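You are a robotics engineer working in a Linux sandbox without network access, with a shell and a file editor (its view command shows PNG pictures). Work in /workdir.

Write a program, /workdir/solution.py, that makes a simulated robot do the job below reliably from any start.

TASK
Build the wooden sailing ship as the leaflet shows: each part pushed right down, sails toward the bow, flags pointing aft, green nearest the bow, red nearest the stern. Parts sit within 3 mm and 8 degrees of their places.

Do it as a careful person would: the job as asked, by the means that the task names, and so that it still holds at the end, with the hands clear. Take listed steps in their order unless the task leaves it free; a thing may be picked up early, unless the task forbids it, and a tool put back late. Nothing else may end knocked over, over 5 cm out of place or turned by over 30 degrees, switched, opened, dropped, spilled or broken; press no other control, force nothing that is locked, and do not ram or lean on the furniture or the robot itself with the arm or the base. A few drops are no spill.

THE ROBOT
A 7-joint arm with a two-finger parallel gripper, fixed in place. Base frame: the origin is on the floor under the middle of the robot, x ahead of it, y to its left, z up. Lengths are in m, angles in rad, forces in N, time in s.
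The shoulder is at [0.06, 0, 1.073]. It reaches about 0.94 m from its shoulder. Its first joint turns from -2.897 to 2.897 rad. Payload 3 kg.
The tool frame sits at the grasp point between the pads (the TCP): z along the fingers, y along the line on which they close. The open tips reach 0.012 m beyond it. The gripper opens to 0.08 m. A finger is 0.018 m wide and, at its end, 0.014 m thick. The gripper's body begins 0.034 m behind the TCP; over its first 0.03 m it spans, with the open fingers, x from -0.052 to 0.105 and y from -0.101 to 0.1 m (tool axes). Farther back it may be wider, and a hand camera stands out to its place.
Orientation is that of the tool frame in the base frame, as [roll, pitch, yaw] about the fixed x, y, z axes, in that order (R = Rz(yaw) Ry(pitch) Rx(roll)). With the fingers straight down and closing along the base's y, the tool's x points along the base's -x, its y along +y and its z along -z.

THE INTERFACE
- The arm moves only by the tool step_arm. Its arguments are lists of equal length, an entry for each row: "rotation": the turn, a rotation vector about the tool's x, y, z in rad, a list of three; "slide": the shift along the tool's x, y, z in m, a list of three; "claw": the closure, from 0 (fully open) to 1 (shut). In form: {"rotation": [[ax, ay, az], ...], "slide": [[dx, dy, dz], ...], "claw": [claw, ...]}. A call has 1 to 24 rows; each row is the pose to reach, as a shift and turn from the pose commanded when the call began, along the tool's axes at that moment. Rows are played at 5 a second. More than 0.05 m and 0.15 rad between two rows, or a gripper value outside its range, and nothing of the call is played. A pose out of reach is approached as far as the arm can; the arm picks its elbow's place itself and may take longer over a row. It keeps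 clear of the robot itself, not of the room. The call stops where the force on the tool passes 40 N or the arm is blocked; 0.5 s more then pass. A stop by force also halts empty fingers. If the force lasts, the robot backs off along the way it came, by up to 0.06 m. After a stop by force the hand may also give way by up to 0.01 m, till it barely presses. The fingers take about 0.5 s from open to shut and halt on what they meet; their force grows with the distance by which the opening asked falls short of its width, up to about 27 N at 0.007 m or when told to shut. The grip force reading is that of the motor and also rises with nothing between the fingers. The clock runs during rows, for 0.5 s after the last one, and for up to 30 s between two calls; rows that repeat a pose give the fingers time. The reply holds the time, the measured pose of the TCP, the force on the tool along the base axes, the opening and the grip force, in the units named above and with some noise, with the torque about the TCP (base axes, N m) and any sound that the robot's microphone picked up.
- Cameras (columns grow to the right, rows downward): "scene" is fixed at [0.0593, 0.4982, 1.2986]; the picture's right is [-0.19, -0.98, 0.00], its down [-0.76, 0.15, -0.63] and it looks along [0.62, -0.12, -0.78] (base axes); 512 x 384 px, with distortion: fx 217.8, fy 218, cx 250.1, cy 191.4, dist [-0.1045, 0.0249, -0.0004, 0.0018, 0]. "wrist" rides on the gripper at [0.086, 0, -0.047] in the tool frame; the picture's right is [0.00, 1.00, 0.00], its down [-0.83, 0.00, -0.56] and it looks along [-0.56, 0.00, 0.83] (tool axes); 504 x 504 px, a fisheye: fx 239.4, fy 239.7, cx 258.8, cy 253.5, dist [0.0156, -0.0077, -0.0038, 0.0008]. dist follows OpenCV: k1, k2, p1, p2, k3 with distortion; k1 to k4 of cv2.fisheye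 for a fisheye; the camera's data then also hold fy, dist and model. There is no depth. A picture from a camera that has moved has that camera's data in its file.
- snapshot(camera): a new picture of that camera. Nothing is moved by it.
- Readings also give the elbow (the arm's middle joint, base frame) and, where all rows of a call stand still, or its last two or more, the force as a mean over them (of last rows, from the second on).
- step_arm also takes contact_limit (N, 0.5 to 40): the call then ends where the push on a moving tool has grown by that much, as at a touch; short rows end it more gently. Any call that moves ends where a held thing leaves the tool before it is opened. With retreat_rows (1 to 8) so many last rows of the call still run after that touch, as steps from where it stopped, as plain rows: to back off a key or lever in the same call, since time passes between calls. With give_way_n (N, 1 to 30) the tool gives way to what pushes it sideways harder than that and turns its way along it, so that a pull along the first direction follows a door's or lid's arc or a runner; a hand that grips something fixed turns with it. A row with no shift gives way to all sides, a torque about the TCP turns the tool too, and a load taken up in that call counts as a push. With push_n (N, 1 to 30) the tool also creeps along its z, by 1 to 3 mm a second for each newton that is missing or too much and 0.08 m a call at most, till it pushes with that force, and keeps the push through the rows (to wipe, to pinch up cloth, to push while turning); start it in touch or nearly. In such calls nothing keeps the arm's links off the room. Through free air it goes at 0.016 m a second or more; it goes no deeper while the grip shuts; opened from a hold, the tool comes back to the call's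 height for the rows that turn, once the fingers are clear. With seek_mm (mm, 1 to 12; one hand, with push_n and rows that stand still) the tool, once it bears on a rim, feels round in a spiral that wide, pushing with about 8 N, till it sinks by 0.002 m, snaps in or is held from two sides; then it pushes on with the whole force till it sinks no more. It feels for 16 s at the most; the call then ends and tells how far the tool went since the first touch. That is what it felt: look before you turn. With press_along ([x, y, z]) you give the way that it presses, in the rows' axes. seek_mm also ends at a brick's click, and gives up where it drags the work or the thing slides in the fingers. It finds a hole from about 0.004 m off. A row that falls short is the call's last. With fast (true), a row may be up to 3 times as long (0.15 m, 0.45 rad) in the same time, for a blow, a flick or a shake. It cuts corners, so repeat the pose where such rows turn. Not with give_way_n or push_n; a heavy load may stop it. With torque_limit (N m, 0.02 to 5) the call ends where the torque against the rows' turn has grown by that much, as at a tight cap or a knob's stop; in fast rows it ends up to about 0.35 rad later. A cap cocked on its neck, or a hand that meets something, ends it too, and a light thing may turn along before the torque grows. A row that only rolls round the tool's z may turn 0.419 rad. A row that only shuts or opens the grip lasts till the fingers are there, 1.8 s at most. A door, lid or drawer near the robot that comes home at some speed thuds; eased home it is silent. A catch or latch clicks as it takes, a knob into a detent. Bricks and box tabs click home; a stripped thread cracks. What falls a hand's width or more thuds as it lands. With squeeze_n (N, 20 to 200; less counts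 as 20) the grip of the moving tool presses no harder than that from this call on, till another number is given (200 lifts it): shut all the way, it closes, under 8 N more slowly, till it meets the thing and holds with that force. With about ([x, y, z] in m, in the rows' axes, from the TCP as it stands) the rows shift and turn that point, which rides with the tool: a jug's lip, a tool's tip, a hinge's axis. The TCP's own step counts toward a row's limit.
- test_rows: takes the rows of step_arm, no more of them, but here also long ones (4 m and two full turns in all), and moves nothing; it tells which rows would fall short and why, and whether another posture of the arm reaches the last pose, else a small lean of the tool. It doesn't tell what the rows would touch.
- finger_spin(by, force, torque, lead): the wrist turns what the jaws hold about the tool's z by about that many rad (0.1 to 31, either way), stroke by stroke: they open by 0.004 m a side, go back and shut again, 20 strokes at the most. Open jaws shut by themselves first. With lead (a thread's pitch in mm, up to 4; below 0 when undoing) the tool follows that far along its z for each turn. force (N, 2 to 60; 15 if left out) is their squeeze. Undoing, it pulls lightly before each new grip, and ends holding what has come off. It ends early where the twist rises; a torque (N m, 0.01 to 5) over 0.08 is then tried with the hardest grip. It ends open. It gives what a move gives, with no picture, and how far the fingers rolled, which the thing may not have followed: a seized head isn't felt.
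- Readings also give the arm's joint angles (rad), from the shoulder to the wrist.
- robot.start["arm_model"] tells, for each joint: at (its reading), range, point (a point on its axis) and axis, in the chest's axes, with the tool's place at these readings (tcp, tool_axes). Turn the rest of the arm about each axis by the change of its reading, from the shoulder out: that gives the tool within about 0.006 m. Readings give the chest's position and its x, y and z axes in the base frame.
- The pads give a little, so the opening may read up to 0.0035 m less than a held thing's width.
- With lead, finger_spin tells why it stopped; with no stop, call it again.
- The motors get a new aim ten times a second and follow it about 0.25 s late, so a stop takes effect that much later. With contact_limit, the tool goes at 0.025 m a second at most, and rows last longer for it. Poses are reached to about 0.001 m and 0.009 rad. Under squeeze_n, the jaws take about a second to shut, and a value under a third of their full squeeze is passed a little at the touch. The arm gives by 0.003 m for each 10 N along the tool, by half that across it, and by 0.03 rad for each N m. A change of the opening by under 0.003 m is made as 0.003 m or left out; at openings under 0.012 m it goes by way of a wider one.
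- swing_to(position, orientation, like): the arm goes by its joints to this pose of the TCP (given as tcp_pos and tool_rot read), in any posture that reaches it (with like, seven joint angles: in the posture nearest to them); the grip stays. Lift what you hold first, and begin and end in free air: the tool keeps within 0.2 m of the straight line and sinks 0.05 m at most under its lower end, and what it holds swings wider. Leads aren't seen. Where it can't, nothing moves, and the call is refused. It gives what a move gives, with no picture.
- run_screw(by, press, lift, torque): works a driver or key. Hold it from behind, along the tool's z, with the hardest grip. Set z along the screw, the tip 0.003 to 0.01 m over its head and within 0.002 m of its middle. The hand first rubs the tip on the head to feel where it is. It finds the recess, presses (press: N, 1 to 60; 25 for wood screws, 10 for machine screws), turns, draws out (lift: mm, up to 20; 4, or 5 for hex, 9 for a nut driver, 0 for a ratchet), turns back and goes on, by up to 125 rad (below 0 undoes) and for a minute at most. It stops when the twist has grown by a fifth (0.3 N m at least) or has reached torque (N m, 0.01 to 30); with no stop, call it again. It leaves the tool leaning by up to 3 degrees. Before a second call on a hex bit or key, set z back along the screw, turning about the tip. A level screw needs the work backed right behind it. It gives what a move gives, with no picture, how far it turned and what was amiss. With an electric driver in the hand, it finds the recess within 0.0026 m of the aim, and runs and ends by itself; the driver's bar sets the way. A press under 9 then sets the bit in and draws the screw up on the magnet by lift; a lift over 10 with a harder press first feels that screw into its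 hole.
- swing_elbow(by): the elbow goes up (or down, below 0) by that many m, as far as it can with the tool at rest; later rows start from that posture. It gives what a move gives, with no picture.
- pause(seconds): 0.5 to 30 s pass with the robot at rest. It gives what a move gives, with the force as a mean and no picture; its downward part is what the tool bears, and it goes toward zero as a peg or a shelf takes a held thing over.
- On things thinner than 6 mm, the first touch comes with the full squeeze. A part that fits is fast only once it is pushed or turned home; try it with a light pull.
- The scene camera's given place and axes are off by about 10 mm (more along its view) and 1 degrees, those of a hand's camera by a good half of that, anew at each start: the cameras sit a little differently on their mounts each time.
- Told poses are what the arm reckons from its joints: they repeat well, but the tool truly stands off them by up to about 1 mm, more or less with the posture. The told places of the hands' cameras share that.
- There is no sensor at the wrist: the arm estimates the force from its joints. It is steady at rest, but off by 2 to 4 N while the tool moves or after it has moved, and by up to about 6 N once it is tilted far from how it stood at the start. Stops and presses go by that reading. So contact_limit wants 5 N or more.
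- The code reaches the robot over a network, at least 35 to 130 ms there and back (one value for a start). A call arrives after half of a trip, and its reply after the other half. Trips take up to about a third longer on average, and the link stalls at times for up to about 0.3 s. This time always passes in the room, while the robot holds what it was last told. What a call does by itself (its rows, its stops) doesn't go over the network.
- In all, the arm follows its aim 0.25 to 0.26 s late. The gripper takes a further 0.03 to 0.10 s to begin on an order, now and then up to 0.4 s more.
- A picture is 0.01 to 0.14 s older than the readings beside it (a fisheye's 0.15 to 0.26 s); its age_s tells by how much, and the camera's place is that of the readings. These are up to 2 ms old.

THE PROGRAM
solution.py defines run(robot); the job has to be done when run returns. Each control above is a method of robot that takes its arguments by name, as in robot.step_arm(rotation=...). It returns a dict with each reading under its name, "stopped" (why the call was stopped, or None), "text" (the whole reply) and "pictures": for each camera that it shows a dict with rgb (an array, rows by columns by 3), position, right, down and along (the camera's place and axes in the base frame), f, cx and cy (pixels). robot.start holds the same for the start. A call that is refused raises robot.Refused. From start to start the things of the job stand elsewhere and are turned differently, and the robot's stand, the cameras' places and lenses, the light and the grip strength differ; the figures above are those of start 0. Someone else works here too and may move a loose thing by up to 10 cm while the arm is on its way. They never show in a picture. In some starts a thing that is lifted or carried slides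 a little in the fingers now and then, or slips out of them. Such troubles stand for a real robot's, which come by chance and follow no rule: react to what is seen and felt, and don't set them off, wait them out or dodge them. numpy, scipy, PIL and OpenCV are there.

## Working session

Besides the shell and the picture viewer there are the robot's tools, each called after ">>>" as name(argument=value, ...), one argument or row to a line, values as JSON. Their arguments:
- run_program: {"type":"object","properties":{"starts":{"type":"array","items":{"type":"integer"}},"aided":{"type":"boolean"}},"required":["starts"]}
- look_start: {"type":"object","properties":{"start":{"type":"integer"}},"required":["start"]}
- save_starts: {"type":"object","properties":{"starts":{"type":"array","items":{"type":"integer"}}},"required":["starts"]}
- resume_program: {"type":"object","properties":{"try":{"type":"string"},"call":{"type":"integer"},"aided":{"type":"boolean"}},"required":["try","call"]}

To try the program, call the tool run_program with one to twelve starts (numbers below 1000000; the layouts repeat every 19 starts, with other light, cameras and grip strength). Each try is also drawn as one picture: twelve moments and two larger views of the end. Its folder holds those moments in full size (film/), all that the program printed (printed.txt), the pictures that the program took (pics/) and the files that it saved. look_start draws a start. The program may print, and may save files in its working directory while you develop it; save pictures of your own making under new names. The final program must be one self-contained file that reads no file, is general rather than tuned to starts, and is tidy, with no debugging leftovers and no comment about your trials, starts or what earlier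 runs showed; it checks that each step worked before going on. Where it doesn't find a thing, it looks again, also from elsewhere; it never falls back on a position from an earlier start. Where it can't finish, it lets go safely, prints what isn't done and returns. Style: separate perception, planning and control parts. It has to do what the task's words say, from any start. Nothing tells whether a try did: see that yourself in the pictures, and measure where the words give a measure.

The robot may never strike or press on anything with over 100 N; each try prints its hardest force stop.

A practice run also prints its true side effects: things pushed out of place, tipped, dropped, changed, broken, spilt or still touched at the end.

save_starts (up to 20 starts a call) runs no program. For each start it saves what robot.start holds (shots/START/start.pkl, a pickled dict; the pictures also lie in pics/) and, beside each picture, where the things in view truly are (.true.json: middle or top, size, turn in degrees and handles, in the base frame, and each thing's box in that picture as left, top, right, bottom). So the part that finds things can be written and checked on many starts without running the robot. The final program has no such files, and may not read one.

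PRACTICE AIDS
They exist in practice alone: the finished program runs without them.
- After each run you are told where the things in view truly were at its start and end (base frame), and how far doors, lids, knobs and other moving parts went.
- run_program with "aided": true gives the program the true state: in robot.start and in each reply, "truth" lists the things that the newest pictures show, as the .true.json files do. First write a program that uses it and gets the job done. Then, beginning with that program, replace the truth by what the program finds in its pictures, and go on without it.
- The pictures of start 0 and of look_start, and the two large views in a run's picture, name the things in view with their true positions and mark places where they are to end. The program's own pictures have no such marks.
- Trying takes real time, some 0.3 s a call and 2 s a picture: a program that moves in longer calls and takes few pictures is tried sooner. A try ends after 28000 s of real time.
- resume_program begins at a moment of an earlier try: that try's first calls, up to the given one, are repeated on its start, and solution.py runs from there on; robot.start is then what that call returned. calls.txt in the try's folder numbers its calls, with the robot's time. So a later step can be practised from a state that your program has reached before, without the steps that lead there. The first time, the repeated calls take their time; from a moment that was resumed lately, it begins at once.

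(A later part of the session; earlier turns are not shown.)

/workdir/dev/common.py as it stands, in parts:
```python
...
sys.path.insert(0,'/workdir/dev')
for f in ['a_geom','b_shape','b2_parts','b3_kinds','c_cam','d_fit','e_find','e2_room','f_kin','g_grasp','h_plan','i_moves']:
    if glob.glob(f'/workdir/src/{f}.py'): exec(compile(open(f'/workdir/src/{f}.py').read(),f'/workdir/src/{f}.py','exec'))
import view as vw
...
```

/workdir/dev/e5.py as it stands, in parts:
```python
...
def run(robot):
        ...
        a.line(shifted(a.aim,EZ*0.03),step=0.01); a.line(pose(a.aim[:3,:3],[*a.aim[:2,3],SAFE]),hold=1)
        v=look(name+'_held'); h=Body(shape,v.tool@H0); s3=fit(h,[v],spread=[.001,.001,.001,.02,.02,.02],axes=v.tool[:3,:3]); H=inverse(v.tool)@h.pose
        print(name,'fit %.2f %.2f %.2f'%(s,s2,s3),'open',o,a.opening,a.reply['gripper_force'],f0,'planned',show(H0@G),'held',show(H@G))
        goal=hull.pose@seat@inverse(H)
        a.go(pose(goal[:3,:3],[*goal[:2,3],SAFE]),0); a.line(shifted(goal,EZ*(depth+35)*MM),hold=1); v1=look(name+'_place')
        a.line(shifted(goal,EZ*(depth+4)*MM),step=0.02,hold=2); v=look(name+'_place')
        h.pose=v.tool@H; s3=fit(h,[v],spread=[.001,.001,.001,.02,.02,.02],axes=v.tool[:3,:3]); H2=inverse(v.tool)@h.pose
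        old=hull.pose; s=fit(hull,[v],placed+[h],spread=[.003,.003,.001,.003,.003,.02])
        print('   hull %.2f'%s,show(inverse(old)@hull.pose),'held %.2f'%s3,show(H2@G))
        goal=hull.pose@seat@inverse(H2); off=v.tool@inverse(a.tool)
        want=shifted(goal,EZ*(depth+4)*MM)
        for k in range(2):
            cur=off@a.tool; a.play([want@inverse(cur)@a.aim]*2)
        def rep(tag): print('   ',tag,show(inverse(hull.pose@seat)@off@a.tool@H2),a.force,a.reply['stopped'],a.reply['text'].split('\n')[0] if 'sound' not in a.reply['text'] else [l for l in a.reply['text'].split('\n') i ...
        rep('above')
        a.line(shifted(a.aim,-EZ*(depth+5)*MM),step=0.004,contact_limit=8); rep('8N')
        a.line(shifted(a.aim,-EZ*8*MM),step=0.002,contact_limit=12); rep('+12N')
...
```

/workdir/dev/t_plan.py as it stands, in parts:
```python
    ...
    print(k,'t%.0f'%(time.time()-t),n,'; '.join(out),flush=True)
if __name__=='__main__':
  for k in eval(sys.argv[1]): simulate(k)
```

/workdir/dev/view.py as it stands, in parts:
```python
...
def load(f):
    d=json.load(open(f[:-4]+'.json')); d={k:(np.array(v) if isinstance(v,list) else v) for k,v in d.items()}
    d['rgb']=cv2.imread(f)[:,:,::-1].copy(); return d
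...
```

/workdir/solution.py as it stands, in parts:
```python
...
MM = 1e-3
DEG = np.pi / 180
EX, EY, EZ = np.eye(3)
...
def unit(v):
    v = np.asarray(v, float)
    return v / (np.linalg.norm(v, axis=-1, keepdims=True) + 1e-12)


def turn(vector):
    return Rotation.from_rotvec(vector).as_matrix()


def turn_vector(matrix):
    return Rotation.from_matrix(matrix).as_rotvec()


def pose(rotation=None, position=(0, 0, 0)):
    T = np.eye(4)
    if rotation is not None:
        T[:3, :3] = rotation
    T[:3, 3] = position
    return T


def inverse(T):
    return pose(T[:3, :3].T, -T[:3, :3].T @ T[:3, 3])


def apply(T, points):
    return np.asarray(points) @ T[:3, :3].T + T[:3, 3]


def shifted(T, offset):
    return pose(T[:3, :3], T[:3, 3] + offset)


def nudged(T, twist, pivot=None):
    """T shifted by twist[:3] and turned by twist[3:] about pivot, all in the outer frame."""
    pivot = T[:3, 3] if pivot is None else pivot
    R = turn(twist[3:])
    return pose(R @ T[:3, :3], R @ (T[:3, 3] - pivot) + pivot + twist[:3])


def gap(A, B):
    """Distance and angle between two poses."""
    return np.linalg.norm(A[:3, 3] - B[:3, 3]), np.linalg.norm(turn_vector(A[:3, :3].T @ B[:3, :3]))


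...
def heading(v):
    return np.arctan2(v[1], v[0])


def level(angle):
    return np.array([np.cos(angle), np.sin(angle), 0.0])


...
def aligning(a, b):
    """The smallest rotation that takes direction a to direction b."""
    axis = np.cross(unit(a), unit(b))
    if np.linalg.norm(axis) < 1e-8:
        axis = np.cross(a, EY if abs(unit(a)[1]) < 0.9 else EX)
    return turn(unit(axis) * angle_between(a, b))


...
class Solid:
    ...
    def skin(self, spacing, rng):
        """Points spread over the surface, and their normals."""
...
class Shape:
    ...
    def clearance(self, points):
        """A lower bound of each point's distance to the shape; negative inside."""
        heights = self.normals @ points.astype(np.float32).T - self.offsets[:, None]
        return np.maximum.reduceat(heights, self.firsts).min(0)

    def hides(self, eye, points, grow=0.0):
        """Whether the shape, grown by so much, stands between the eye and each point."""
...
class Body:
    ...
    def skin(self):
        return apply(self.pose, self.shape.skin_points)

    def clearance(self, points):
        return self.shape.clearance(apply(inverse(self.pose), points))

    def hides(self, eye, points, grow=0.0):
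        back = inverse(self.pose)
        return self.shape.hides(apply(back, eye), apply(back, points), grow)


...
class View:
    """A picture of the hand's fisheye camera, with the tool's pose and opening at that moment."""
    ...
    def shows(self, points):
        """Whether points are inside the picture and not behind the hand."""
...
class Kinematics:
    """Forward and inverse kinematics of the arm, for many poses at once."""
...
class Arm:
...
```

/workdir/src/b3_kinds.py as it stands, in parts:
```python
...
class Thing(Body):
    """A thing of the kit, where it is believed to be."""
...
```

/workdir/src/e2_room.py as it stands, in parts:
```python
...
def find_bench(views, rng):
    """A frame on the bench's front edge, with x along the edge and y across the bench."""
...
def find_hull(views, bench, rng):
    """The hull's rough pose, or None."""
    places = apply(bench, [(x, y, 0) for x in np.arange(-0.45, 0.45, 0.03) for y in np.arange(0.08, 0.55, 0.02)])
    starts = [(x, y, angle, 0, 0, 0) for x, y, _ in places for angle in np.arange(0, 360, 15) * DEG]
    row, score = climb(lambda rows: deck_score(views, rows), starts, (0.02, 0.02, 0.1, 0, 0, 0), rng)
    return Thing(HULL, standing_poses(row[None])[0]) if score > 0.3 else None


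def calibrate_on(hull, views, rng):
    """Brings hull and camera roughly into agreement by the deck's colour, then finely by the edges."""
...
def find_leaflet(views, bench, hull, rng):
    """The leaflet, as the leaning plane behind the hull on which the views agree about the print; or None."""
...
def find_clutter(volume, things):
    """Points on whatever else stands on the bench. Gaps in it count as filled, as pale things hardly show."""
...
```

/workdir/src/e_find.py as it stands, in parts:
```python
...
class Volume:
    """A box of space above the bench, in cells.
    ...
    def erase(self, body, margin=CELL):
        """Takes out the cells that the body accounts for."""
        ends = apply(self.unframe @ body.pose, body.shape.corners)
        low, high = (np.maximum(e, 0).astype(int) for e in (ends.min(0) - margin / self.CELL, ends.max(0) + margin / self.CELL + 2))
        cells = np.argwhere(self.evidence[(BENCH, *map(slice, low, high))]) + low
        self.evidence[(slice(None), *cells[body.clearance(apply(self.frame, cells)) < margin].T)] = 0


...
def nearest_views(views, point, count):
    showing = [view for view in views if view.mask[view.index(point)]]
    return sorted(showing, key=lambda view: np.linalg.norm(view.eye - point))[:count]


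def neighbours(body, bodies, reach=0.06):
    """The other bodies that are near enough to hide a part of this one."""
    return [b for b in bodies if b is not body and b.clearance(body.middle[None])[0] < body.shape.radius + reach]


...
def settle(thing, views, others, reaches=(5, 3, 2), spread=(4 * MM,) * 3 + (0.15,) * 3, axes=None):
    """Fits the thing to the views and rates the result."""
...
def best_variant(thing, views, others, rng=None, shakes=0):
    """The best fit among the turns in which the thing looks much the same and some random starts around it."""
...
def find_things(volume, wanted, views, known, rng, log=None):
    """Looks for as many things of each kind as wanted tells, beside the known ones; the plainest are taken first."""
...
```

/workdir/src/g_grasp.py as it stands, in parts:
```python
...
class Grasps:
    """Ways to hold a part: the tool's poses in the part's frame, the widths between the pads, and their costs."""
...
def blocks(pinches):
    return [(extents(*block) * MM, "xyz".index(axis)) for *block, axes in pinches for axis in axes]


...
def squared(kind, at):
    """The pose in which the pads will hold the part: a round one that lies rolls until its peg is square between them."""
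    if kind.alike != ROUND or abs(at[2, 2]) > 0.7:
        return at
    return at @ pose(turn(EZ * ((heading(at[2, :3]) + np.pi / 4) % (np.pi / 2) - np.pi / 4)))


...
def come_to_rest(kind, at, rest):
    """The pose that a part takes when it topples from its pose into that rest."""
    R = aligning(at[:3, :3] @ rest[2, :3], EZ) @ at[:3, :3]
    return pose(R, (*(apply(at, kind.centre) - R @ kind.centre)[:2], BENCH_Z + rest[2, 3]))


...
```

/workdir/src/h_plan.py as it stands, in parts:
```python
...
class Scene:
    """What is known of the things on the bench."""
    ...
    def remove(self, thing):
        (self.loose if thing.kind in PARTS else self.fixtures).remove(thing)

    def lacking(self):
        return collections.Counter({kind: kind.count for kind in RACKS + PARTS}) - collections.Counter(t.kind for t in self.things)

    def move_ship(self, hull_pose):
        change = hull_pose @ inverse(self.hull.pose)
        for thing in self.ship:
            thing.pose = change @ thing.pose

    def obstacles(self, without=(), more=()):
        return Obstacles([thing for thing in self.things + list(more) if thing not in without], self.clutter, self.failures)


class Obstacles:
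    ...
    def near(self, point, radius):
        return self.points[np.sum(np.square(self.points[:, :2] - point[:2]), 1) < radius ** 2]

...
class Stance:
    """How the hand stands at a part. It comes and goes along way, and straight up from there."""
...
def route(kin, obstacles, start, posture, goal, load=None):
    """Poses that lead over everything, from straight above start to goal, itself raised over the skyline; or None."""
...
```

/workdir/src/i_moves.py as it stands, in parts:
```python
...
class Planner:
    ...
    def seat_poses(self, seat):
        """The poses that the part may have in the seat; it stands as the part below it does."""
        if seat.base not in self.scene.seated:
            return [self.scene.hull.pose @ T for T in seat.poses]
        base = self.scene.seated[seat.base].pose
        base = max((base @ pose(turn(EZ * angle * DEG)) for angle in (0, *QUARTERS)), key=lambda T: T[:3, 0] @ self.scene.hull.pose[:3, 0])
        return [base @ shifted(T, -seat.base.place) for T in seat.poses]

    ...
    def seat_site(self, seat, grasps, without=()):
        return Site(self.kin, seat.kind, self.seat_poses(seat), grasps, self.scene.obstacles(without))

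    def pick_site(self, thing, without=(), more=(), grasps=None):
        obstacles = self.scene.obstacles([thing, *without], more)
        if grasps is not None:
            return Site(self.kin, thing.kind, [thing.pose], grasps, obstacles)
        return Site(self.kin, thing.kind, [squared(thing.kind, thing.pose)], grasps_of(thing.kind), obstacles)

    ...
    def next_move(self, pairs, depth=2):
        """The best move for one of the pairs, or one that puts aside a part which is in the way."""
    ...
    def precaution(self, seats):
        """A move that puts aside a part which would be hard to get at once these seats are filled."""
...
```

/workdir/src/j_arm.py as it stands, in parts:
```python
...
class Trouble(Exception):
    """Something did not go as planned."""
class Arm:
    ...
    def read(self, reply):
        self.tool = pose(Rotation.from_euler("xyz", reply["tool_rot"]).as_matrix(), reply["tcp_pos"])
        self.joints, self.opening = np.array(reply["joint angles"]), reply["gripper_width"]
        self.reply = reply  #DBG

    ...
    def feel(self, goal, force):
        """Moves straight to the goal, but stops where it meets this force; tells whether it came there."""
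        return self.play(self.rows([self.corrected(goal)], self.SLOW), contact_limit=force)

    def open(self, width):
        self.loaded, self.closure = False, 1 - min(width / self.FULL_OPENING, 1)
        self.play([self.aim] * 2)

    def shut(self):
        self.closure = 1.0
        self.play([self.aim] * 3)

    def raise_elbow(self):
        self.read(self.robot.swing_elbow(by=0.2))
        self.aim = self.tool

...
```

```bash
cd /workdir && cat > src/e3_track.py <<'E'


# =============================================================================
# Perception: keeping track of things that are known
# =============================================================================

def share_in_view(body, view, others):
    points = body.skin[:80]
    shown = view.shows(points)
    for other in others:
        shown &= ~other.hides(view.eye, points)
    return shown.mean()


def at_rest(thing):
    """The nearest pose in which the part can stay on the bench or in a rack, or None if there is none near."""
    slots = {place[2] for rack in RACKS for kind, place in rack.slots if kind is thing.kind}
    rests = [T for T, _ in thing.kind.rests] + [pose(None, EZ * height * MM) for height in slots]
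    poses = [come_to_rest(thing.kind, thing.pose, rest) for rest in rests]
    misfits = [max(apart / (5 * MM), angle / (9 * DEG)) for apart, angle in (gap(at, thing.pose) for at in poses)]
    return poses[np.argmin(misfits)] if min(misfits) < 1 else None


def refitted(thing, views, others, rng=None):
    """The part as the views show it, at rest if that fits them. With rng, other turns and places nearby are tried too."""
    others = [other for other in others if other is not thing]
    best = settle(Thing(thing.kind, thing.pose), views, others, spread=(3 * MM,) * 3 + (0.08,) * 3)
    if rng:
        variant = best_variant(thing, views, others, rng, 2 if best.merit > 0.55 else 12)
        best = variant if variant.merit > best.merit + 0.03 else best
    if (rest := at_rest(best)) is not None:
        resting = settle(Thing(thing.kind, rest), views, others, (3, 2), (2 * MM, 2 * MM, 0.5 * MM, 0.003, 0.003, 0.1))
        best = resting if resting.merit > best.merit - 0.05 else best
    return best


class Hold:
    """A part between the pads; at is its pose in the tool's frame."""

    def __init__(self, thing, tool, opening):
        self.kind, self.opening = thing.kind, opening
        self.at = self.anchor = inverse(tool) @ thing.pose
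        self.merit = self.first_merit = 0.0

    @property
    def grasp(self):
        return Grasps([inverse(self.at)], [self.opening + 0.5 * MM], [0.0])

    def body(self, tool=np.eye(4)):
        return Thing(self.kind, tool @ self.at)

    def pinched(self, pinches, at):
        """The poses that the part takes from this one if the pads lie flat on one of the pinches."""
        for block, axis in blocks(pinches):
            side = at[:3, axis] * np.sign(at[1, axis])
            if side[1] > 0.6 and abs(np.ptp(block[axis]) - self.opening - 0.5 * MM) < 2.5 * MM:
                flat = nudged(at, np.r_[0, 0, 0, turn_vector(aligning(side, EY))], apply(at, block.mean(1)))
                yield shifted(flat, -EY * apply(flat, block.mean(1)))

    @property
    def square(self):
        return any(gap(at, self.at)[1] < 4 * DEG for at in self.pinched(self.kind.pinches, self.at))

    def fitted(self, at, view, others, play):
        """The fit from this pose; play tells how far the part may have slid between the pads."""
        flat = any(gap(other, at)[1] < DEG for other in self.pinched(self.kind.pinches, at))
        spread = np.multiply(play, (MM, 0.3 * MM, 0.4 * MM, 0.005, 0.03, 0.005)) if flat else (2 * MM, 2 * MM, MM, 0.1, 0.1, 0.2)
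        return settle(Thing(self.kind, view.tool @ at), [view], others, spread=spread, axes=view.tool[:3, :3])

    def adopt(self, view, thing):
        self.at, self.merit = inverse(view.tool) @ thing.pose, thing.merit

    def find(self, view, others):
        """Finds how the part came to lie as the fingers shut."""
        flat = list(self.pinched(self.kind.pinches, self.at))
        guesses = flat if flat and gap(flat[0], self.at)[1] < 12 * DEG else flat + [*self.pinched(self.kind.ends, self.at), self.at]
        self.anchor = max(guesses, key=lambda at: self.fitted(at, view, others, 1).merit)
        self.follow(view, others)
        self.first_merit = self.merit

    def follow(self, view, others):
        """Fits the part anew; if it has slid, it is looked for further down between the pads."""
        best = self.fitted(self.anchor, view, others, 1)
        if best.merit < max(0.45, self.first_merit - 0.15) or gap(best.pose, view.tool @ self.anchor)[0] > 1.5 * MM:
            down = unit(-view.tool[2, :3] * (1, 0, 1))
            guesses = [nudged(self.anchor, np.r_[down * way * MM + EX * aside * MM, EY * angle * DEG], np.zeros(3))
                       for way, aside, angle in itertools.product((0, 2, 4, 7, 10), (-3, 0, 3), (-12, 0, 12))]
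            slid = max((self.fitted(at, view, others, 2) for at in guesses), key=lambda thing: thing.merit)
            log("  slid?", "%.2f %.2f" % (best.merit, slid.merit), show(inverse(view.tool @ self.anchor) @ slid.pose))  #DBG
            if slid.merit > best.merit + 0.05:
                best, self.anchor = slid, inverse(view.tool) @ slid.pose
        self.adopt(view, best)
E
cat > src/k_look.py <<'E'


# =============================================================================
# Control: going places and looking
# =============================================================================

class Scout:
    """Takes the hand over the things on the bench, and keeps the scene up to date with what the camera shows."""

    def __init__(self, arm, kin, scene):
        self.arm, self.kin, self.scene = arm, kin, scene
        self.rng = np.random.default_rng(0)
        self.hold = None
        self.suspects = []  # places near which a thing has gone missing

    def travel(self, goal):
        """Takes the hand to the goal, or as near above it as is safe; tells whether that is within reach."""
        arm = self.arm
        for last_try in (False, True):
            poses = route(self.kin, self.scene.obstacles(), arm.aim, arm.joints, goal, self.hold and self.hold.body())
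            if poses is None:
                return False
            if gap(poses[0], arm.aim)[0] > 2 * MM:
                arm.move(poses[0])
            if last_try or self.kin.elbow_sag(arm.joints) > 0.02:
                log("  elbow", arm.joints)  #DBG
                arm.raise_elbow()
            try:
                arm.follow(poses, arm.FAST)
                return True
            except FellShort:
                if last_try:
                    return False

    def look(self):
        view = self.arm.look()
        if self.hold:
            self.hold.follow(view, self.scene.things)
        return view

    def tour(self, goals):
        return [self.look() for goal in goals if self.travel(goal)]

    def camera_at(self, eye, yaw, dip):
        """The tool's pose in which the camera is at the eye and looks toward yaw, down by dip."""
        along, right = level(yaw) * np.cos(dip) - EZ * np.sin(dip), level(yaw + np.pi / 2)
        return pose(np.array([right, np.cross(along, right), along]).T, eye) @ inverse(self.arm.mount)

    def within_reach(self, eye, reach=0.68):
        outward = (eye - self.kin.shoulder) * (1, 1, 0)
        return eye - unit(outward) * max(0, np.linalg.norm(outward) - reach)

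    def both_sides(self, tool):
        """Views from either side of a pose of the tool, or from the pose itself where those are out of reach."""
        side = 0.04 * unit(tool[:3, 1] * (1, 1, 0))
        side *= np.sign((self.arm.tool[:3, 3] - tool[:3, 3]) @ side) or 1
        views = self.tour([shifted(tool, side), shifted(tool, -side)])
        return views if len(views) == 2 else views + self.tour([tool])

    def around(self, centre, height=0.21):
        """Views of a place from all sides."""
        yaw = heading(centre - self.kin.shoulder)
        places = [(-0.14, 0), (-0.05, 0.12), (0.08, 0.08), (0, 0), (0.08, -0.08), (-0.05, -0.12)]
        eyes = [self.within_reach((*centre[:2], BENCH_Z + height) + turn(EZ * yaw) @ (x, y, 0), 0.72) for x, y in places]
        return self.tour(self.camera_at(eye, yaw, np.clip(np.arctan2(height, (centre - eye) @ level(yaw)), 56 * DEG, 80 * DEG)) for eye in eyes)

    def find_ship(self):
        """Finds the bench and the hull, and from the hull how the camera sits on the hand."""
        scene = self.scene
        for angles in ((0, 40, 80), (100, 60, 20, -20), (-40, 10, 50, 120)):
            angles = sorted(np.multiply(angles, DEG), reverse=heading(self.arm.tool[:3, 3]) > 40 * DEG)
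            views = self.tour(self.camera_at(0.42 * level(angle) + 1.13 * EZ, angle, 68 * DEG) for angle in angles)
            scene.bench = find_bench(views, self.rng)
            scene.hull = find_hull(views, scene.bench, self.rng)
            if scene.hull:
                along, across, _ = apply(inverse(scene.bench), scene.hull.pose[:3, 3])
                scene.fixtures = [Thing(LEAFLET, scene.bench @ pose(None, (along + x, across + 0.11, 0))) for x in (-0.2, 0.2)]
                View.mount_error = np.eye(4)
                support = calibrate_on(scene.hull, self.tour(self.hull_viewpoints()), self.rng)
                log("hull %.2f" % support, show(scene.hull.pose), show(View.mount_error))  #DBG
                if support > 0.6:
                    return
        raise Stuck("the hull was not found")

    def hull_viewpoints(self):
        for yaw, dip, x in ((-90, 65, -0.03), (-45, 75, 0.02), (0, 56, -0.03), (0, 80, 0.04), (45, 75, -0.07), (90, 65, 0), (135, 60, 0), (180, 55, 0)):
            yaw, dip = heading(self.scene.bench[:3, 1]) + yaw * DEG, dip * DEG
            eye = apply(self.scene.hull.pose, (x, 0, 0.076)) - 0.19 * (level(yaw) * np.cos(dip) - EZ * np.sin(dip))
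            yield self.camera_at(eye, yaw, dip)

    def sweep(self, shift=0.0):
        """Views of the whole work place, in three rows along the bench."""
        bench = self.scene.bench
        middle, facing = apply(inverse(bench), self.scene.hull.middle)[0], heading(bench[:3, 1])
        places = middle + shift + np.linspace(0.48, -0.48, 7) * (np.sign(apply(inverse(bench), self.arm.tool[:3, 3])[0] - middle) or 1)
        goals = []
        for across, height, dip in ((0.26, 0.28, 66), (0.11, 0.28, 66), (-0.04, 0.23, 56)):
            for eye in (self.within_reach(apply(bench, (along, across, height))) for along in places):
                goals.append(self.camera_at(eye, facing + np.clip(heading(eye) - facing, -0.5, 0.5) / 2, dip * DEG))
            places = places[::-1]
        return self.tour(goals)

    def survey(self):
        """Finds everything on the bench."""
        scene = self.scene
        self.find_ship()
        views = self.sweep()
        self.follow_ship(nearest_views(views, scene.hull.middle, 4))
        leaflet = find_leaflet(views, scene.bench, scene.hull, self.rng)
        scene.fixtures = [leaflet] if leaflet else scene.fixtures
        volume = self.discover(views, apply(scene.bench, (apply(inverse(scene.bench), scene.hull.middle)[0], 0.26, 0)), (0.66, 0.33))
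        scene.clutter = find_clutter(volume, scene.things)

    def discover(self, views, centre, reach, on_deck=False):
        """Looks for the things that are lacking, so far to either side of the centre, along and across the bench."""
        scene = self.scene
        middle = apply(inverse(scene.bench), centre)[:2]
        low, high = np.maximum(middle - reach, (-9, -0.066)), np.maximum(middle + reach, (-9, 0.1))
        volume = Volume(scene.bench, (*low, 0), (*high, 0.15), views, [] if on_deck else scene.ship)
        for thing in scene.things:
            volume.erase(thing)
        found = find_things(volume, scene.lacking(), views, scene.things, self.rng)
        for thing in found:
            if thing.kind in PARTS:
                thing.pose = squared(thing.kind, refitted(thing, nearest_views(views, thing.middle, 6), scene.things + found).pose)
        scene.add(found)
        log("found", [desc(t) for t in found] if len(found) < 5 else len(found), "lacking", [k.name for k in scene.lacking()])  #DBG
        return volume

    def search(self, centre):
        """Looks round a place for what has been moved or has fallen."""
        log("search", centre)  #DBG
        views = self.around(centre)
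        self.audit(views, centre)
        self.suspects = [place for place in self.suspects if np.linalg.norm((place - centre)[:2]) > 0.06]
        for on_deck in (False, True):
            if self.scene.lacking() and (not on_deck or self.scene.hull.clearance(np.array([[*centre[:2], BENCH_Z + 0.05]]))[0] < 0.12):
                self.discover(views, centre, (0.18, 0.18), on_deck)

    def search_everywhere(self):
        scene = self.scene
        views = self.sweep(self.rng.uniform(-0.08, 0.08))
        self.audit(views, scene.hull.middle, np.inf)
        self.discover(views, apply(scene.bench, (apply(inverse(scene.bench), scene.hull.middle)[0], 0.26, 0)), (0.7, 0.33))

    def lose(self, thing):
        self.scene.remove(thing)
        self.suspects.append(thing.middle)

    def screens(self, views):
        """The things that may hide others in the views."""
        return self.scene.things + ([self.hold.body(view.tool) for view in views[-1:]] if self.hold else [])

    def audit(self, views, centre, reach=0.22):
        """Checks that the things near a place are still where they were; tells whether they all are."""
        present = True
        if np.linalg.norm((self.scene.hull.middle - centre)[:2]) < reach + 0.1:
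            present = self.follow_ship(views)
        for thing in self.scene.loose + self.scene.fixtures:
            if thing.kind is not LEAFLET and np.linalg.norm((thing.middle - centre)[:2]) < reach:
                others = [other for other in self.scene.things if other is not thing]
                clear = [view for view in nearest_views(views, thing.middle, 4) if np.linalg.norm(view.eye - thing.middle) < 0.33
                         and share_in_view(thing, view, neighbours(thing, others, 0.12) + self.screens([view])[len(others) + 1:]) > 0.7]
                if clear:
                    merit = settle(Thing(thing.kind, thing.pose), clear, others, (3, 2), (2 * MM,) * 3 + (0.05,) * 3).merit
                    if merit < 0.35: log("  audit", desc(thing), "%.2f" % merit, len(clear), "%.2f" % np.linalg.norm(clear[0].eye - thing.middle))  #DBG
                    if merit < 0.15:
                        self.lose(thing)
                        present = False
        return present

    def follow_ship(self, views):
        """Fits the hull anew and tells whether it was still near where it had been."""
        scene = self.scene
        others = [thing for thing in self.screens(views) if thing is not scene.hull]
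        views = [view for view in views if share_in_view(scene.hull, view, []) > 0.4]
        if not views:
            return True
        hull = settle(Thing(HULL, scene.hull.pose), views, others, spread=(2 * MM,) * 3 + (0.02,) * 3)
        if hull.merit < 0.45 or gap(hull.pose, scene.hull.pose)[0] > 1.5 * MM: log("  hull %.2f" % hull.merit, show(inverse(scene.hull.pose) @ hull.pose))  #DBG
        if hull.merit < 0.25:
            views = self.around(scene.hull.middle, 0.33)
            found = find_hull(views, scene.bench, self.rng, scene.hull.pose)
            hull = settle(found, views, [], (9, 6, 4, 2), (0.01,) * 3 + (0.05,) * 3) if found else hull
            log("  hull again %.2f" % hull.merit, show(inverse(scene.hull.pose) @ hull.pose))  #DBG
            if hull.merit < 0.25:
                raise Trouble("the hull is not to be seen")
        apart, angle = gap(hull.pose, scene.hull.pose)
        scene.move_ship(hull.pose)
        return apart < 5 * MM and angle < 2 * DEG
E
cat > src/l_job.py <<'E'


# =============================================================================
# Control: the job
# =============================================================================

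class Builder:
    ABOVE = 35 * MM  # how far over a part the hand has a last look
    MISSES = np.array([(0, 0), (0, 0), (1, 0), (-1, 0), (0, 1), (0, -1), (2, 0), (-2, 0)]) * 1.1 * MM

    def __init__(self, robot):
        self.arm, self.scene, kin = Arm(robot), Scene(), Kinematics(robot.start)
        self.scout, self.planner = Scout(self.arm, kin, self.scene), Planner(kin, self.scene)
        self.uncovered = []

    def build(self):
        if not resume(self):  #DBG
          self.scout.survey()
        for seats in STEPS:
            self.fill(seats)

    def fill(self, seats):
        """Does one step of the leaflet."""
        scene, planner = self.scene, self.planner
        prepared, searches = False, 0
        for _ in range(12 + 8 * len(seats)):
            empty = [seat for seat in seats if seat not in scene.seated]
            if not empty:
                return
            try:
                checkpoint(self)  #DBG
                if self.scout.hold:
                    self.lay_down()
                while self.scout.suspects:
                    self.scout.search(self.scout.suspects.pop())
                move = NO_MOVE if prepared else planner.precaution(empty)
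                if not move.thing:
                    prepared = True
                    move = planner.next_move([(thing, seat) for seat in empty for thing in scene.loose if thing.kind is seat.kind])
                if move.thing:
                    self.make(move)
                elif searches < 6:
                    searches += 1
                    self.hunt(searches)
                else:
                    break
            except Trouble as trouble:
                log("TROUBLE", trouble)  #DBG
                self.recover()
        raise Stuck("a part could not be found, taken or fitted")

    def hunt(self, number):
        """Looks for a part that is lacking: under a fallen sail, or else all over the bench."""
        fallen = [thing for thing in self.scene.loose if thing.kind in SAILS and thing.pose[2, 2] < 0.98 and thing not in self.uncovered]
        move = self.planner.next_move([(thing, None) for thing in fallen]) if fallen and number > 1 else NO_MOVE
        if move.thing:
            self.scout.suspects.append(move.thing.middle)
            self.make(move)
        else:
            self.scout.search_everywhere()

    def recover(self):
        arm, scout = self.arm, self.scout
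        if scout.hold and not arm.loaded:
            scout.hold = None
            scout.suspects.append(arm.tool[:3, 3])

    def make(self, move):
        log("MOVE", desc(move.thing), "->", move.seat and move.seat.name, "direct" if move.direct else "", "%.1f" % move.cost, "w%.0f tilt %.0f" % (move.stance.width / MM, np.arccos(-move.stance.tool[2, 2]) / DEG))  #DBG
        stance, views = self.approach(move)
        if stance is None:
            return
        if stance.width == 0:
            return self.nudge(move.thing, stance)
        self.take(move.thing, stance, views)
        hold = self.scout.hold
        stance = move.seat and hold.square and self.planner.seat_site(move.seat, hold.grasp).stance(0)
        if stance and (move.direct or stance.cost < MOVE_COST):
            self.insert(move.seat, stance)
        else:
            self.lay_down(move.seat)

    def approach(self, move):
        """Looks at the part from above. Returns the stance for it as it truly lies, None if the move is off, and the views."""
        thing, scout = move.thing, self.scout
        self.arm.closure = 0.0
        views = scout.both_sides(shifted(move.stance.tool, move.stance.way + 2 * self.ABOVE * EZ))
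        if not views:
            self.scene.failures.append(move.stance.tool)
            return None, views
        seen = refitted(thing, views, self.scene.things, scout.rng)
        log("  seen %.2f" % seen.merit, show(inverse(thing.pose) @ seen.pose), off_truth(seen))  #DBG
        if seen.merit < 0.3:
            scout.lose(thing)
            return None, views
        before, thing.pose = thing.pose, squared(thing.kind, seen.pose)
        apart, angle = gap(before, thing.pose)
        if not scout.audit(views, thing.middle) or apart > 6 * MM or angle > 12 * DEG:
            return None, views
        stance = self.planner.pick_site(thing, grasps=move.stance.grasp).stance(0)
        return (stance if stance and stance.cost < move.stance.cost + 1.5 else None), views

    def close_in(self, stance, opening):
        """Brings the hand down to just before the stance."""
        before = shifted(stance.tool, stance.way if stance.way.any() else self.ABOVE * EZ)
        if not self.scout.travel(before):
            self.scene.failures.append(stance.tool)
            raise Trouble("the place is out of reach")
        self.arm.closure = 1 - min(opening / self.arm.FULL_OPENING, 1)
        self.arm.follow([before], self.arm.STEADY)

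    def withdraw(self, stance):
        arm = self.arm
        arm.move(shifted(arm.tool, stance.way if stance.way.any() else self.ABOVE * EZ), arm.GENTLE)

    def take(self, thing, stance, views):
        arm, scene, scout = self.arm, self.scene, self.scout
        self.close_in(stance, stance.width + 2 * PAD_GAP)
        views = views + [arm.look()]
        seen = refitted(thing, views, scene.things)
        if gap(seen.pose, thing.pose)[0] < 3 * MM:
            thing.pose = squared(thing.kind, seen.pose)
        goal = thing.pose @ stance.grasp.poses[0]
        arrived = arm.feel(goal, 8) or gap(arm.tool, goal)[0] < 2 * MM
        if arrived:
            arm.move(goal)
            seen = refitted(thing, views + [arm.look()], scene.things)
            log("  at part %.2f" % seen.merit, show(inverse(thing.pose) @ seen.pose), "tool", show(inverse(goal) @ arm.tool), arm.reply["force"])  #DBG
            tool = arm.tool
            arm.shut()
        if not arrived or arm.opening < 2 * MM:
            scene.failures.append(stance.tool)
            arm.open(stance.width + 2 * PAD_GAP)
            self.withdraw(stance)
            raise Trouble("the fingers missed the part")
        scene.remove(thing)
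        scout.hold, arm.loaded = Hold(seen, tool, arm.opening), True
        arm.move(shifted(arm.tool, 0.02 * EZ), arm.SLOW)
        arm.move(shifted(arm.tool, 0.02 * EZ), arm.GENTLE)
        scout.hold.opening = arm.opening
        scout.hold.find(arm.look(), scene.things)
        log("  held %.2f open %.1f" % (scout.hold.merit, arm.opening / MM), "square" if scout.hold.square else "askew", show(scout.hold.at @ stance.grasp.poses[0]))  #DBG

    def nudge(self, thing, stance):
        self.close_in(stance, 0.0)
        self.arm.feel(stance.tool, 6)
        self.scene.failures.append(stance.tool)
        self.withdraw(stance)
        self.scout.lose(thing)

    def lay_down(self, seat=None):
        arm, scene, scout = self.arm, self.scene, self.scout
        hold = scout.hold
        stance, rest = self.planner.lay_down(hold.kind, hold.grasp, seat)
        if stance is None:
            raise Stuck("there is no room to put a part down")
        if scout.travel(shifted(stance.tool, self.ABOVE * EZ)):
            if not scout.audit([scout.look()], rest[:3, 3]):
                raise Trouble("things have moved")
        self.close_in(Stance(stance.grasp, stance.tool, stance.joints, np.zeros(3), 0), 0.0)
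        arm.feel(shifted(stance.tool, -0.5 * MM * EZ), 5)
        self.let_go(stance)
        thing = Thing(hold.kind, rest)
        scene.add([thing])
        self.uncovered.append(thing)
        views = scout.both_sides(shifted(arm.tool, self.ABOVE * EZ))
        seen = refitted(thing, views, scene.things, scout.rng)
        log("  laid", desc(seen), "%.2f" % seen.merit, show(inverse(thing.pose) @ seen.pose))  #DBG
        if seen.merit < 0.45:
            scout.lose(thing)
        else:
            thing.pose = squared(thing.kind, seen.pose)

    def let_go(self, stance):
        self.arm.open(self.scout.hold.opening + 2 * PAD_GAP)
        self.scout.hold = None
        self.withdraw(stance)

    def seat_goal(self, seat, near):
        """The tool's pose with the held part right down in the seat, in the turn that is nearest to this pose."""
        return min((at @ inverse(self.scout.hold.at) for at in self.planner.seat_poses(seat)), key=lambda tool: gap(tool, near)[1])

    def fit_base(self, seat, views):
        """Fits what the seat is on to the views."""
        scene = self.scene
        base = scene.seated.get(seat.base, scene.hull)
        others = [thing for thing in self.scout.screens(views) if thing is not base]
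        if seat.base:
            seen = settle(Thing(base.kind, base.pose), views, others, (4, 3, 2), (1.5 * MM, 1.5 * MM, 0.5 * MM, 0.01, 0.01, 0.01))
        else:
            seen = Thing(HULL, base.pose)
            seen.merit = fit(seen, views, others, (3, 2), (MM, MM, 0.5 * MM, 0.001, 0.001, 0.01))
        log("  base %.2f" % seen.merit, show(inverse(base.pose) @ seen.pose), "held %.2f" % self.scout.hold.merit, show(self.scout.hold.at @ inverse(self.scout.hold.anchor)))  #DBG
        if seen.merit > 0.25:
            base.pose = seen.pose

    def insert(self, seat, stance):
        arm, scout = self.arm, self.scout
        hold, clear = scout.hold, seat.depth + 4 * MM
        views = scout.both_sides(shifted(stance.tool, (clear + self.ABOVE) * EZ))
        if not scout.follow_ship(views):
            views = scout.both_sides(shifted(self.seat_goal(seat, stance.tool), (clear + self.ABOVE) * EZ))
        self.fit_base(seat, views)
        if not scout.travel(shifted(self.seat_goal(seat, stance.tool), clear * EZ)):
            raise Trouble("the seat is out of reach")
        for miss in self.MISSES:
            aside = np.array([unit(np.cross(stance.tool[:3, 1], EZ)), unit(stance.tool[:3, 1] * (1, 1, 0))]).T @ miss
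            arm.follow([shifted(self.seat_goal(seat, stance.tool), (clear + 0.012) * EZ + aside)], arm.STEADY)
            arm.move(shifted(self.seat_goal(seat, stance.tool), (clear + 0.004) * EZ + aside))
            views = views[:2] + [scout.look()]
            self.fit_base(seat, views)
            goal = shifted(self.seat_goal(seat, stance.tool), aside)
            arm.move(shifted(goal, (clear - 0.001) * EZ))
            log("  above", show(inverse(goal @ hold.at) @ arm.tool @ hold.at))  #DBG
            if self.press(goal, seat.depth):
                break
            arm.move(shifted(arm.tool, 0.012 * EZ), arm.GENTLE)
        else:
            self.scene.failures.append(stance.tool)
            raise Trouble("the part does not go in")
        self.scene.seated[seat] = Thing(seat.kind, min(self.planner.seat_poses(seat), key=lambda at: gap(at, arm.tool @ hold.at)[1]))
        self.let_go(stance)
        self.confirm(seat, scout.both_sides(shifted(arm.tool, self.ABOVE * EZ)))

    def press(self, goal, depth):
        """Lowers the part, and once it has entered pushes it right down; tells whether it went there."""
        arm = self.arm
        for force in (6, 15, 25):
            arm.feel(shifted(goal, -(2 + force / 2) * MM * EZ), force)
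            short = arm.tool[2, 3] - goal[2, 3]
            log("  press", force, "short %.1f" % (short / MM), ((arm.tool - goal)[:2, 3] / MM).round(1), arm.reply["force"], bool(arm.reply["stopped"]))  #DBG
            if short > depth - 3 * MM:
                return False
            if force > 6 and short < 2 * MM:
                return True
        return False

    def confirm(self, seat, views):
        """Checks that the part sits in its seat; if not, it counts as loose again."""
        scene = self.scene
        self.scout.follow_ship(views)
        part = scene.seated[seat]
        seen = settle(Thing(part.kind, part.pose), views, [thing for thing in scene.things if thing is not part], spread=(2 * MM,) * 3 + (0.04,) * 3)
        apart, angle = gap(seen.pose, part.pose)
        log("  SEATED", seat.name, "%.2f" % seen.merit, show(inverse(part.pose) @ seen.pose), off_truth(part))  #DBG
        if seen.merit < 0.2 or apart > 4 * MM or angle > 10 * DEG:
            del scene.seated[seat]
            self.scout.suspects.append(part.middle)


def run(robot):
    builder = Builder(robot)
    try:
        builder.build()
    except Stuck as reason:
        print(f"Stopped, as {reason}.")
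    finally:  #DBG
        checkpoint(builder)  #DBG
    undone = [seat.name for seats in STEPS for seat in seats if seat not in builder.scene.seated]
    print("Not fitted: " + ", ".join(undone) if undone else "The ship is built.")
E
cat > dev/dbg.py <<'E'

import os, pickle, time, traceback
np.set_printoptions(suppress=True, linewidth=200)
DEV = dict(calls=0, pics=[], truth=[], states=[], clock=0.0, file=open("log.txt", "w"))


def show(T):
    return "[%s|%s]" % (" ".join("%.1f" % x for x in T[:3, 3] * 1e3), " ".join("%.1f" % x for x in turn_vector(T[:3, :3]) / DEG))


def log(*words):
    print("%4.0f c%d p%d" % (DEV["clock"], DEV["calls"], len(DEV["pics"])), *words, file=DEV["file"], flush=True)


def desc(f):
    a, r = np.degrees(np.arctan2(-f.pose[2, 0], f.pose[2, 2])), np.degrees(np.arcsin(np.clip(f.pose[2, 1], -1, 1)))
    return f.kind.name + ("" if abs(a) + abs(r) < 8 else " a%d r%d" % (a, r)) + "@%.0f,%.0f" % tuple(f.middle[:2] * 1e3)


def sound(reply):
    DEV["clock"] = reply.get("time_s", DEV["clock"])
    for line in reply["text"].split("\n"):
        if any(w in line for w in ("sound", "heard", "short", "thud", "click")):
            log("  SAYS", line[:200])


def keep(arm, reply):
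    DEV["truth"] = reply.get("truth") or []
    DEV["pics"].append(dict(call=DEV["calls"], tool=arm.tool, opening=arm.opening, truth=DEV["truth"], joints=arm.joints))


def off_truth(thing):
    same = [t for t in DEV["truth"] if thing.kind.name in t["name"]]
    if not same:
        return ""
    t = min(same, key=lambda t: np.linalg.norm(thing.middle - t["centre"]))
    return "truth%s yaw%.0f tilt%s" % (((np.array(t["centre"]) - thing.middle) * 1e3).round(0), (t["yaw"] - heading(thing.pose[:3, 0]) / DEG + 180) % 360 - 180, t["tilt"])


class Counted:
    def __init__(self, robot):
        self.robot, self.start, self.Refused = robot, robot.start, robot.Refused

    def __getattr__(self, name):
        def call(**kw):
            reply = getattr(self.robot, name)(**kw)
            DEV["calls"] += 1
            return reply
        return call


def checkpoint(b):
    sc = b.scene
    if sc.hull is None:
        return
    pack = lambda things: [(t.kind.name, t.pose) for t in things]
    DEV["states"].append(dict(call=DEV["calls"], bench=sc.bench, hull=sc.hull.pose, things=pack(sc.fixtures + sc.loose), clutter=sc.clutter, failures=list(sc.failures),
                              seated={s.name: t.pose for s, t in sc.seated.items()}, mount_error=View.mount_error, mount=b.arm.mount, aim=b.arm.aim, closure=b.arm.closure,
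                              suspects=list(b.scout.suspects), holding=bool(b.scout.hold)))
    pickle.dump(dict(states=DEV["states"], pics=DEV["pics"], start=DEV["start"]), open("state.pkl", "wb"))
    log("checkpoint cpu %.0f" % time.process_time())


def resume(b):
    if RESUME is None:
        return False
    s, sc = RESUME["state"], b.scene
    kinds = {k.name: k for k in RACKS + PARTS + [LEAFLET]}
    sc.bench, sc.hull, sc.failures = s["bench"], Thing(HULL, s["hull"]), s["failures"]
    sc.add([Thing(kinds[n], p) for n, p in s["things"]])
    sc.clutter = s["clutter"]
    sc.seated.update({seat: Thing(seat.kind, s["seated"][seat.name]) for seats in STEPS for seat in seats if seat.name in s["seated"]})
    View.mount_error, b.arm.mount, b.arm.aim, b.arm.closure, b.scout.suspects = s["mount_error"], s["mount"], s["aim"], s["closure"], s["suspects"]
    return True


real_run = run


def run(robot):
    robot = Counted(robot)
    if RESUME is not None:
        robot.start = {**RESUME["start"], **{k: v for k, v in robot.start.items() if k != "pictures"}, "arm_model": RESUME["start"]["arm_model"]}
        DEV["calls"] = RESUME["state"]["call"]
    DEV["start"] = {k: v for k, v in robot.start.items() if k != "pictures"}
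    DEV["start"]["pictures"] = {"wrist": {k: v for k, v in robot.start["pictures"]["wrist"].items() if k != "rgb"}}
    log(os.getcwd(), os.cpu_count(), os.path.exists("/workdir/src"))
    try:
        real_run(robot)
    except Exception:
        log(traceback.format_exc())
        print(traceback.format_exc()[-600:])
E
cat > dev/build.py <<'E'
import sys,glob,pickle,base64,zlib,re
ORDER=['a_geom','b_shape','b2_parts','b3_kinds','c_cam','d_fit','e_find','e2_room','e3_track','f_kin','g_grasp','h_plan','i_moves','j_arm','k_look','l_job']
def source(): return '\n\n\n'.join(open(f'/workdir/src/{f}.py').read().strip('\n') for f in ORDER)+'\n'
if __name__=='__main__':
    s=source()
    if sys.argv[1:2]==['final']:
        s=''.join(l for l in s.splitlines(True) if not l.rstrip().endswith('#DBG')).replace('          self.scout.survey()','        self.scout.survey()')
    else:
        res='None'
        if len(sys.argv)>2:
            d=pickle.load(open(glob.glob(f'/workdir/runs/{sys.argv[1]}*/state.pkl')[0],'rb'))
            st=[x for x in d['states'] if x['call']==int(sys.argv[2])][0]
            res='pickle.loads(zlib.decompress(base64.b64decode(%r)))'%base64.b64encode(zlib.compress(pickle.dumps(dict(state=st,start=d['start']))))
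        s+=open('/workdir/dev/dbg.py').read()+'\nimport zlib, base64\nRESUME = '+res+'\n'
    compile(s,'solution.py','exec'); open('/workdir/solution.py','w').write(s); print(len(s.splitlines()),'lines')
E
cat tmp/plan_all.txt tmp/o1 tmp/o2
```

```text
0 t26 23 aside small sail a-20 r0 w18-> a-42 r0 4.9 t2; regrasp cannon w37-> 5.9 t6; regrasp red flag w15-> 4.4 t3
2 t88 29 regrasp lifeboat w63-> 4.8 t10; regrasp helm w11-> 4.8 t5; regrasp small sail a178 r0 w18-> a152 r0 11.8 t9; regrasp small sail a152 r0 w18-> a104 r0 9.0 t10; regrasp small sail a104 r0 w18-> a89 r0 7.7 t9; small sail a89 r0 direct 4.8; regrasp small sail a-179 r0 w18-> a179 r0 20.1 t3; regrasp small sail a179 r0 w18-> a152 r0 16.8 t4; regrasp small sail a152 r0 w18-> a89 r0 14.0 t13; regrasp small sail a89 r0 w18-> a-42 r0 9.9 t4
4 t44 22 regrasp cannon w29-> 7.0 t8; topmast direct 4.5; regrasp small sail a-42 r0 w18-> a-42 r0 5.2 t4; green flag direct 5.3
6 t54 25 aside large sail w18-> a-49 r0 11.9 t3; regrasp lifeboat w39-> 6.4 t7; regrasp cannon w37-> 5.6 t7; regrasp cannon w25-> 6.3 t6; regrasp large sail a-51 r0 w19-> a-49 r0 9.5 t5; green flag direct 4.6
1 t38 23 regrasp helm w23-> 6.3 t10; regrasp large sail a-165 r8 w18-> a89 r0 13.2 t5; large sail a89 r0 direct 4.0; regrasp small sail a-43 r0 w18-> a-42 r0 5.2 t3
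3 t93 25 aside large sail w18-> a-49 r0 11.8 t15; regrasp lifeboat w59-> 6.0 t8; regrasp cannon w41-> 6.2 t6; large sail a-49 r0 direct 3.6; regrasp large sail a-50 r0 w18-> a-49 r0 8.6 t9; topmast direct 4.1; regrasp small sail a-43 r0 w18-> a-42 r0 7.3 t7
5 t70 23 regrasp lifeboat w39-> 5.4 t13; regrasp helm w27-> 5.4 t8; nudge small sail a-90 r32 5.2; yellow flag direct 4.3; green flag direct 6.4
```

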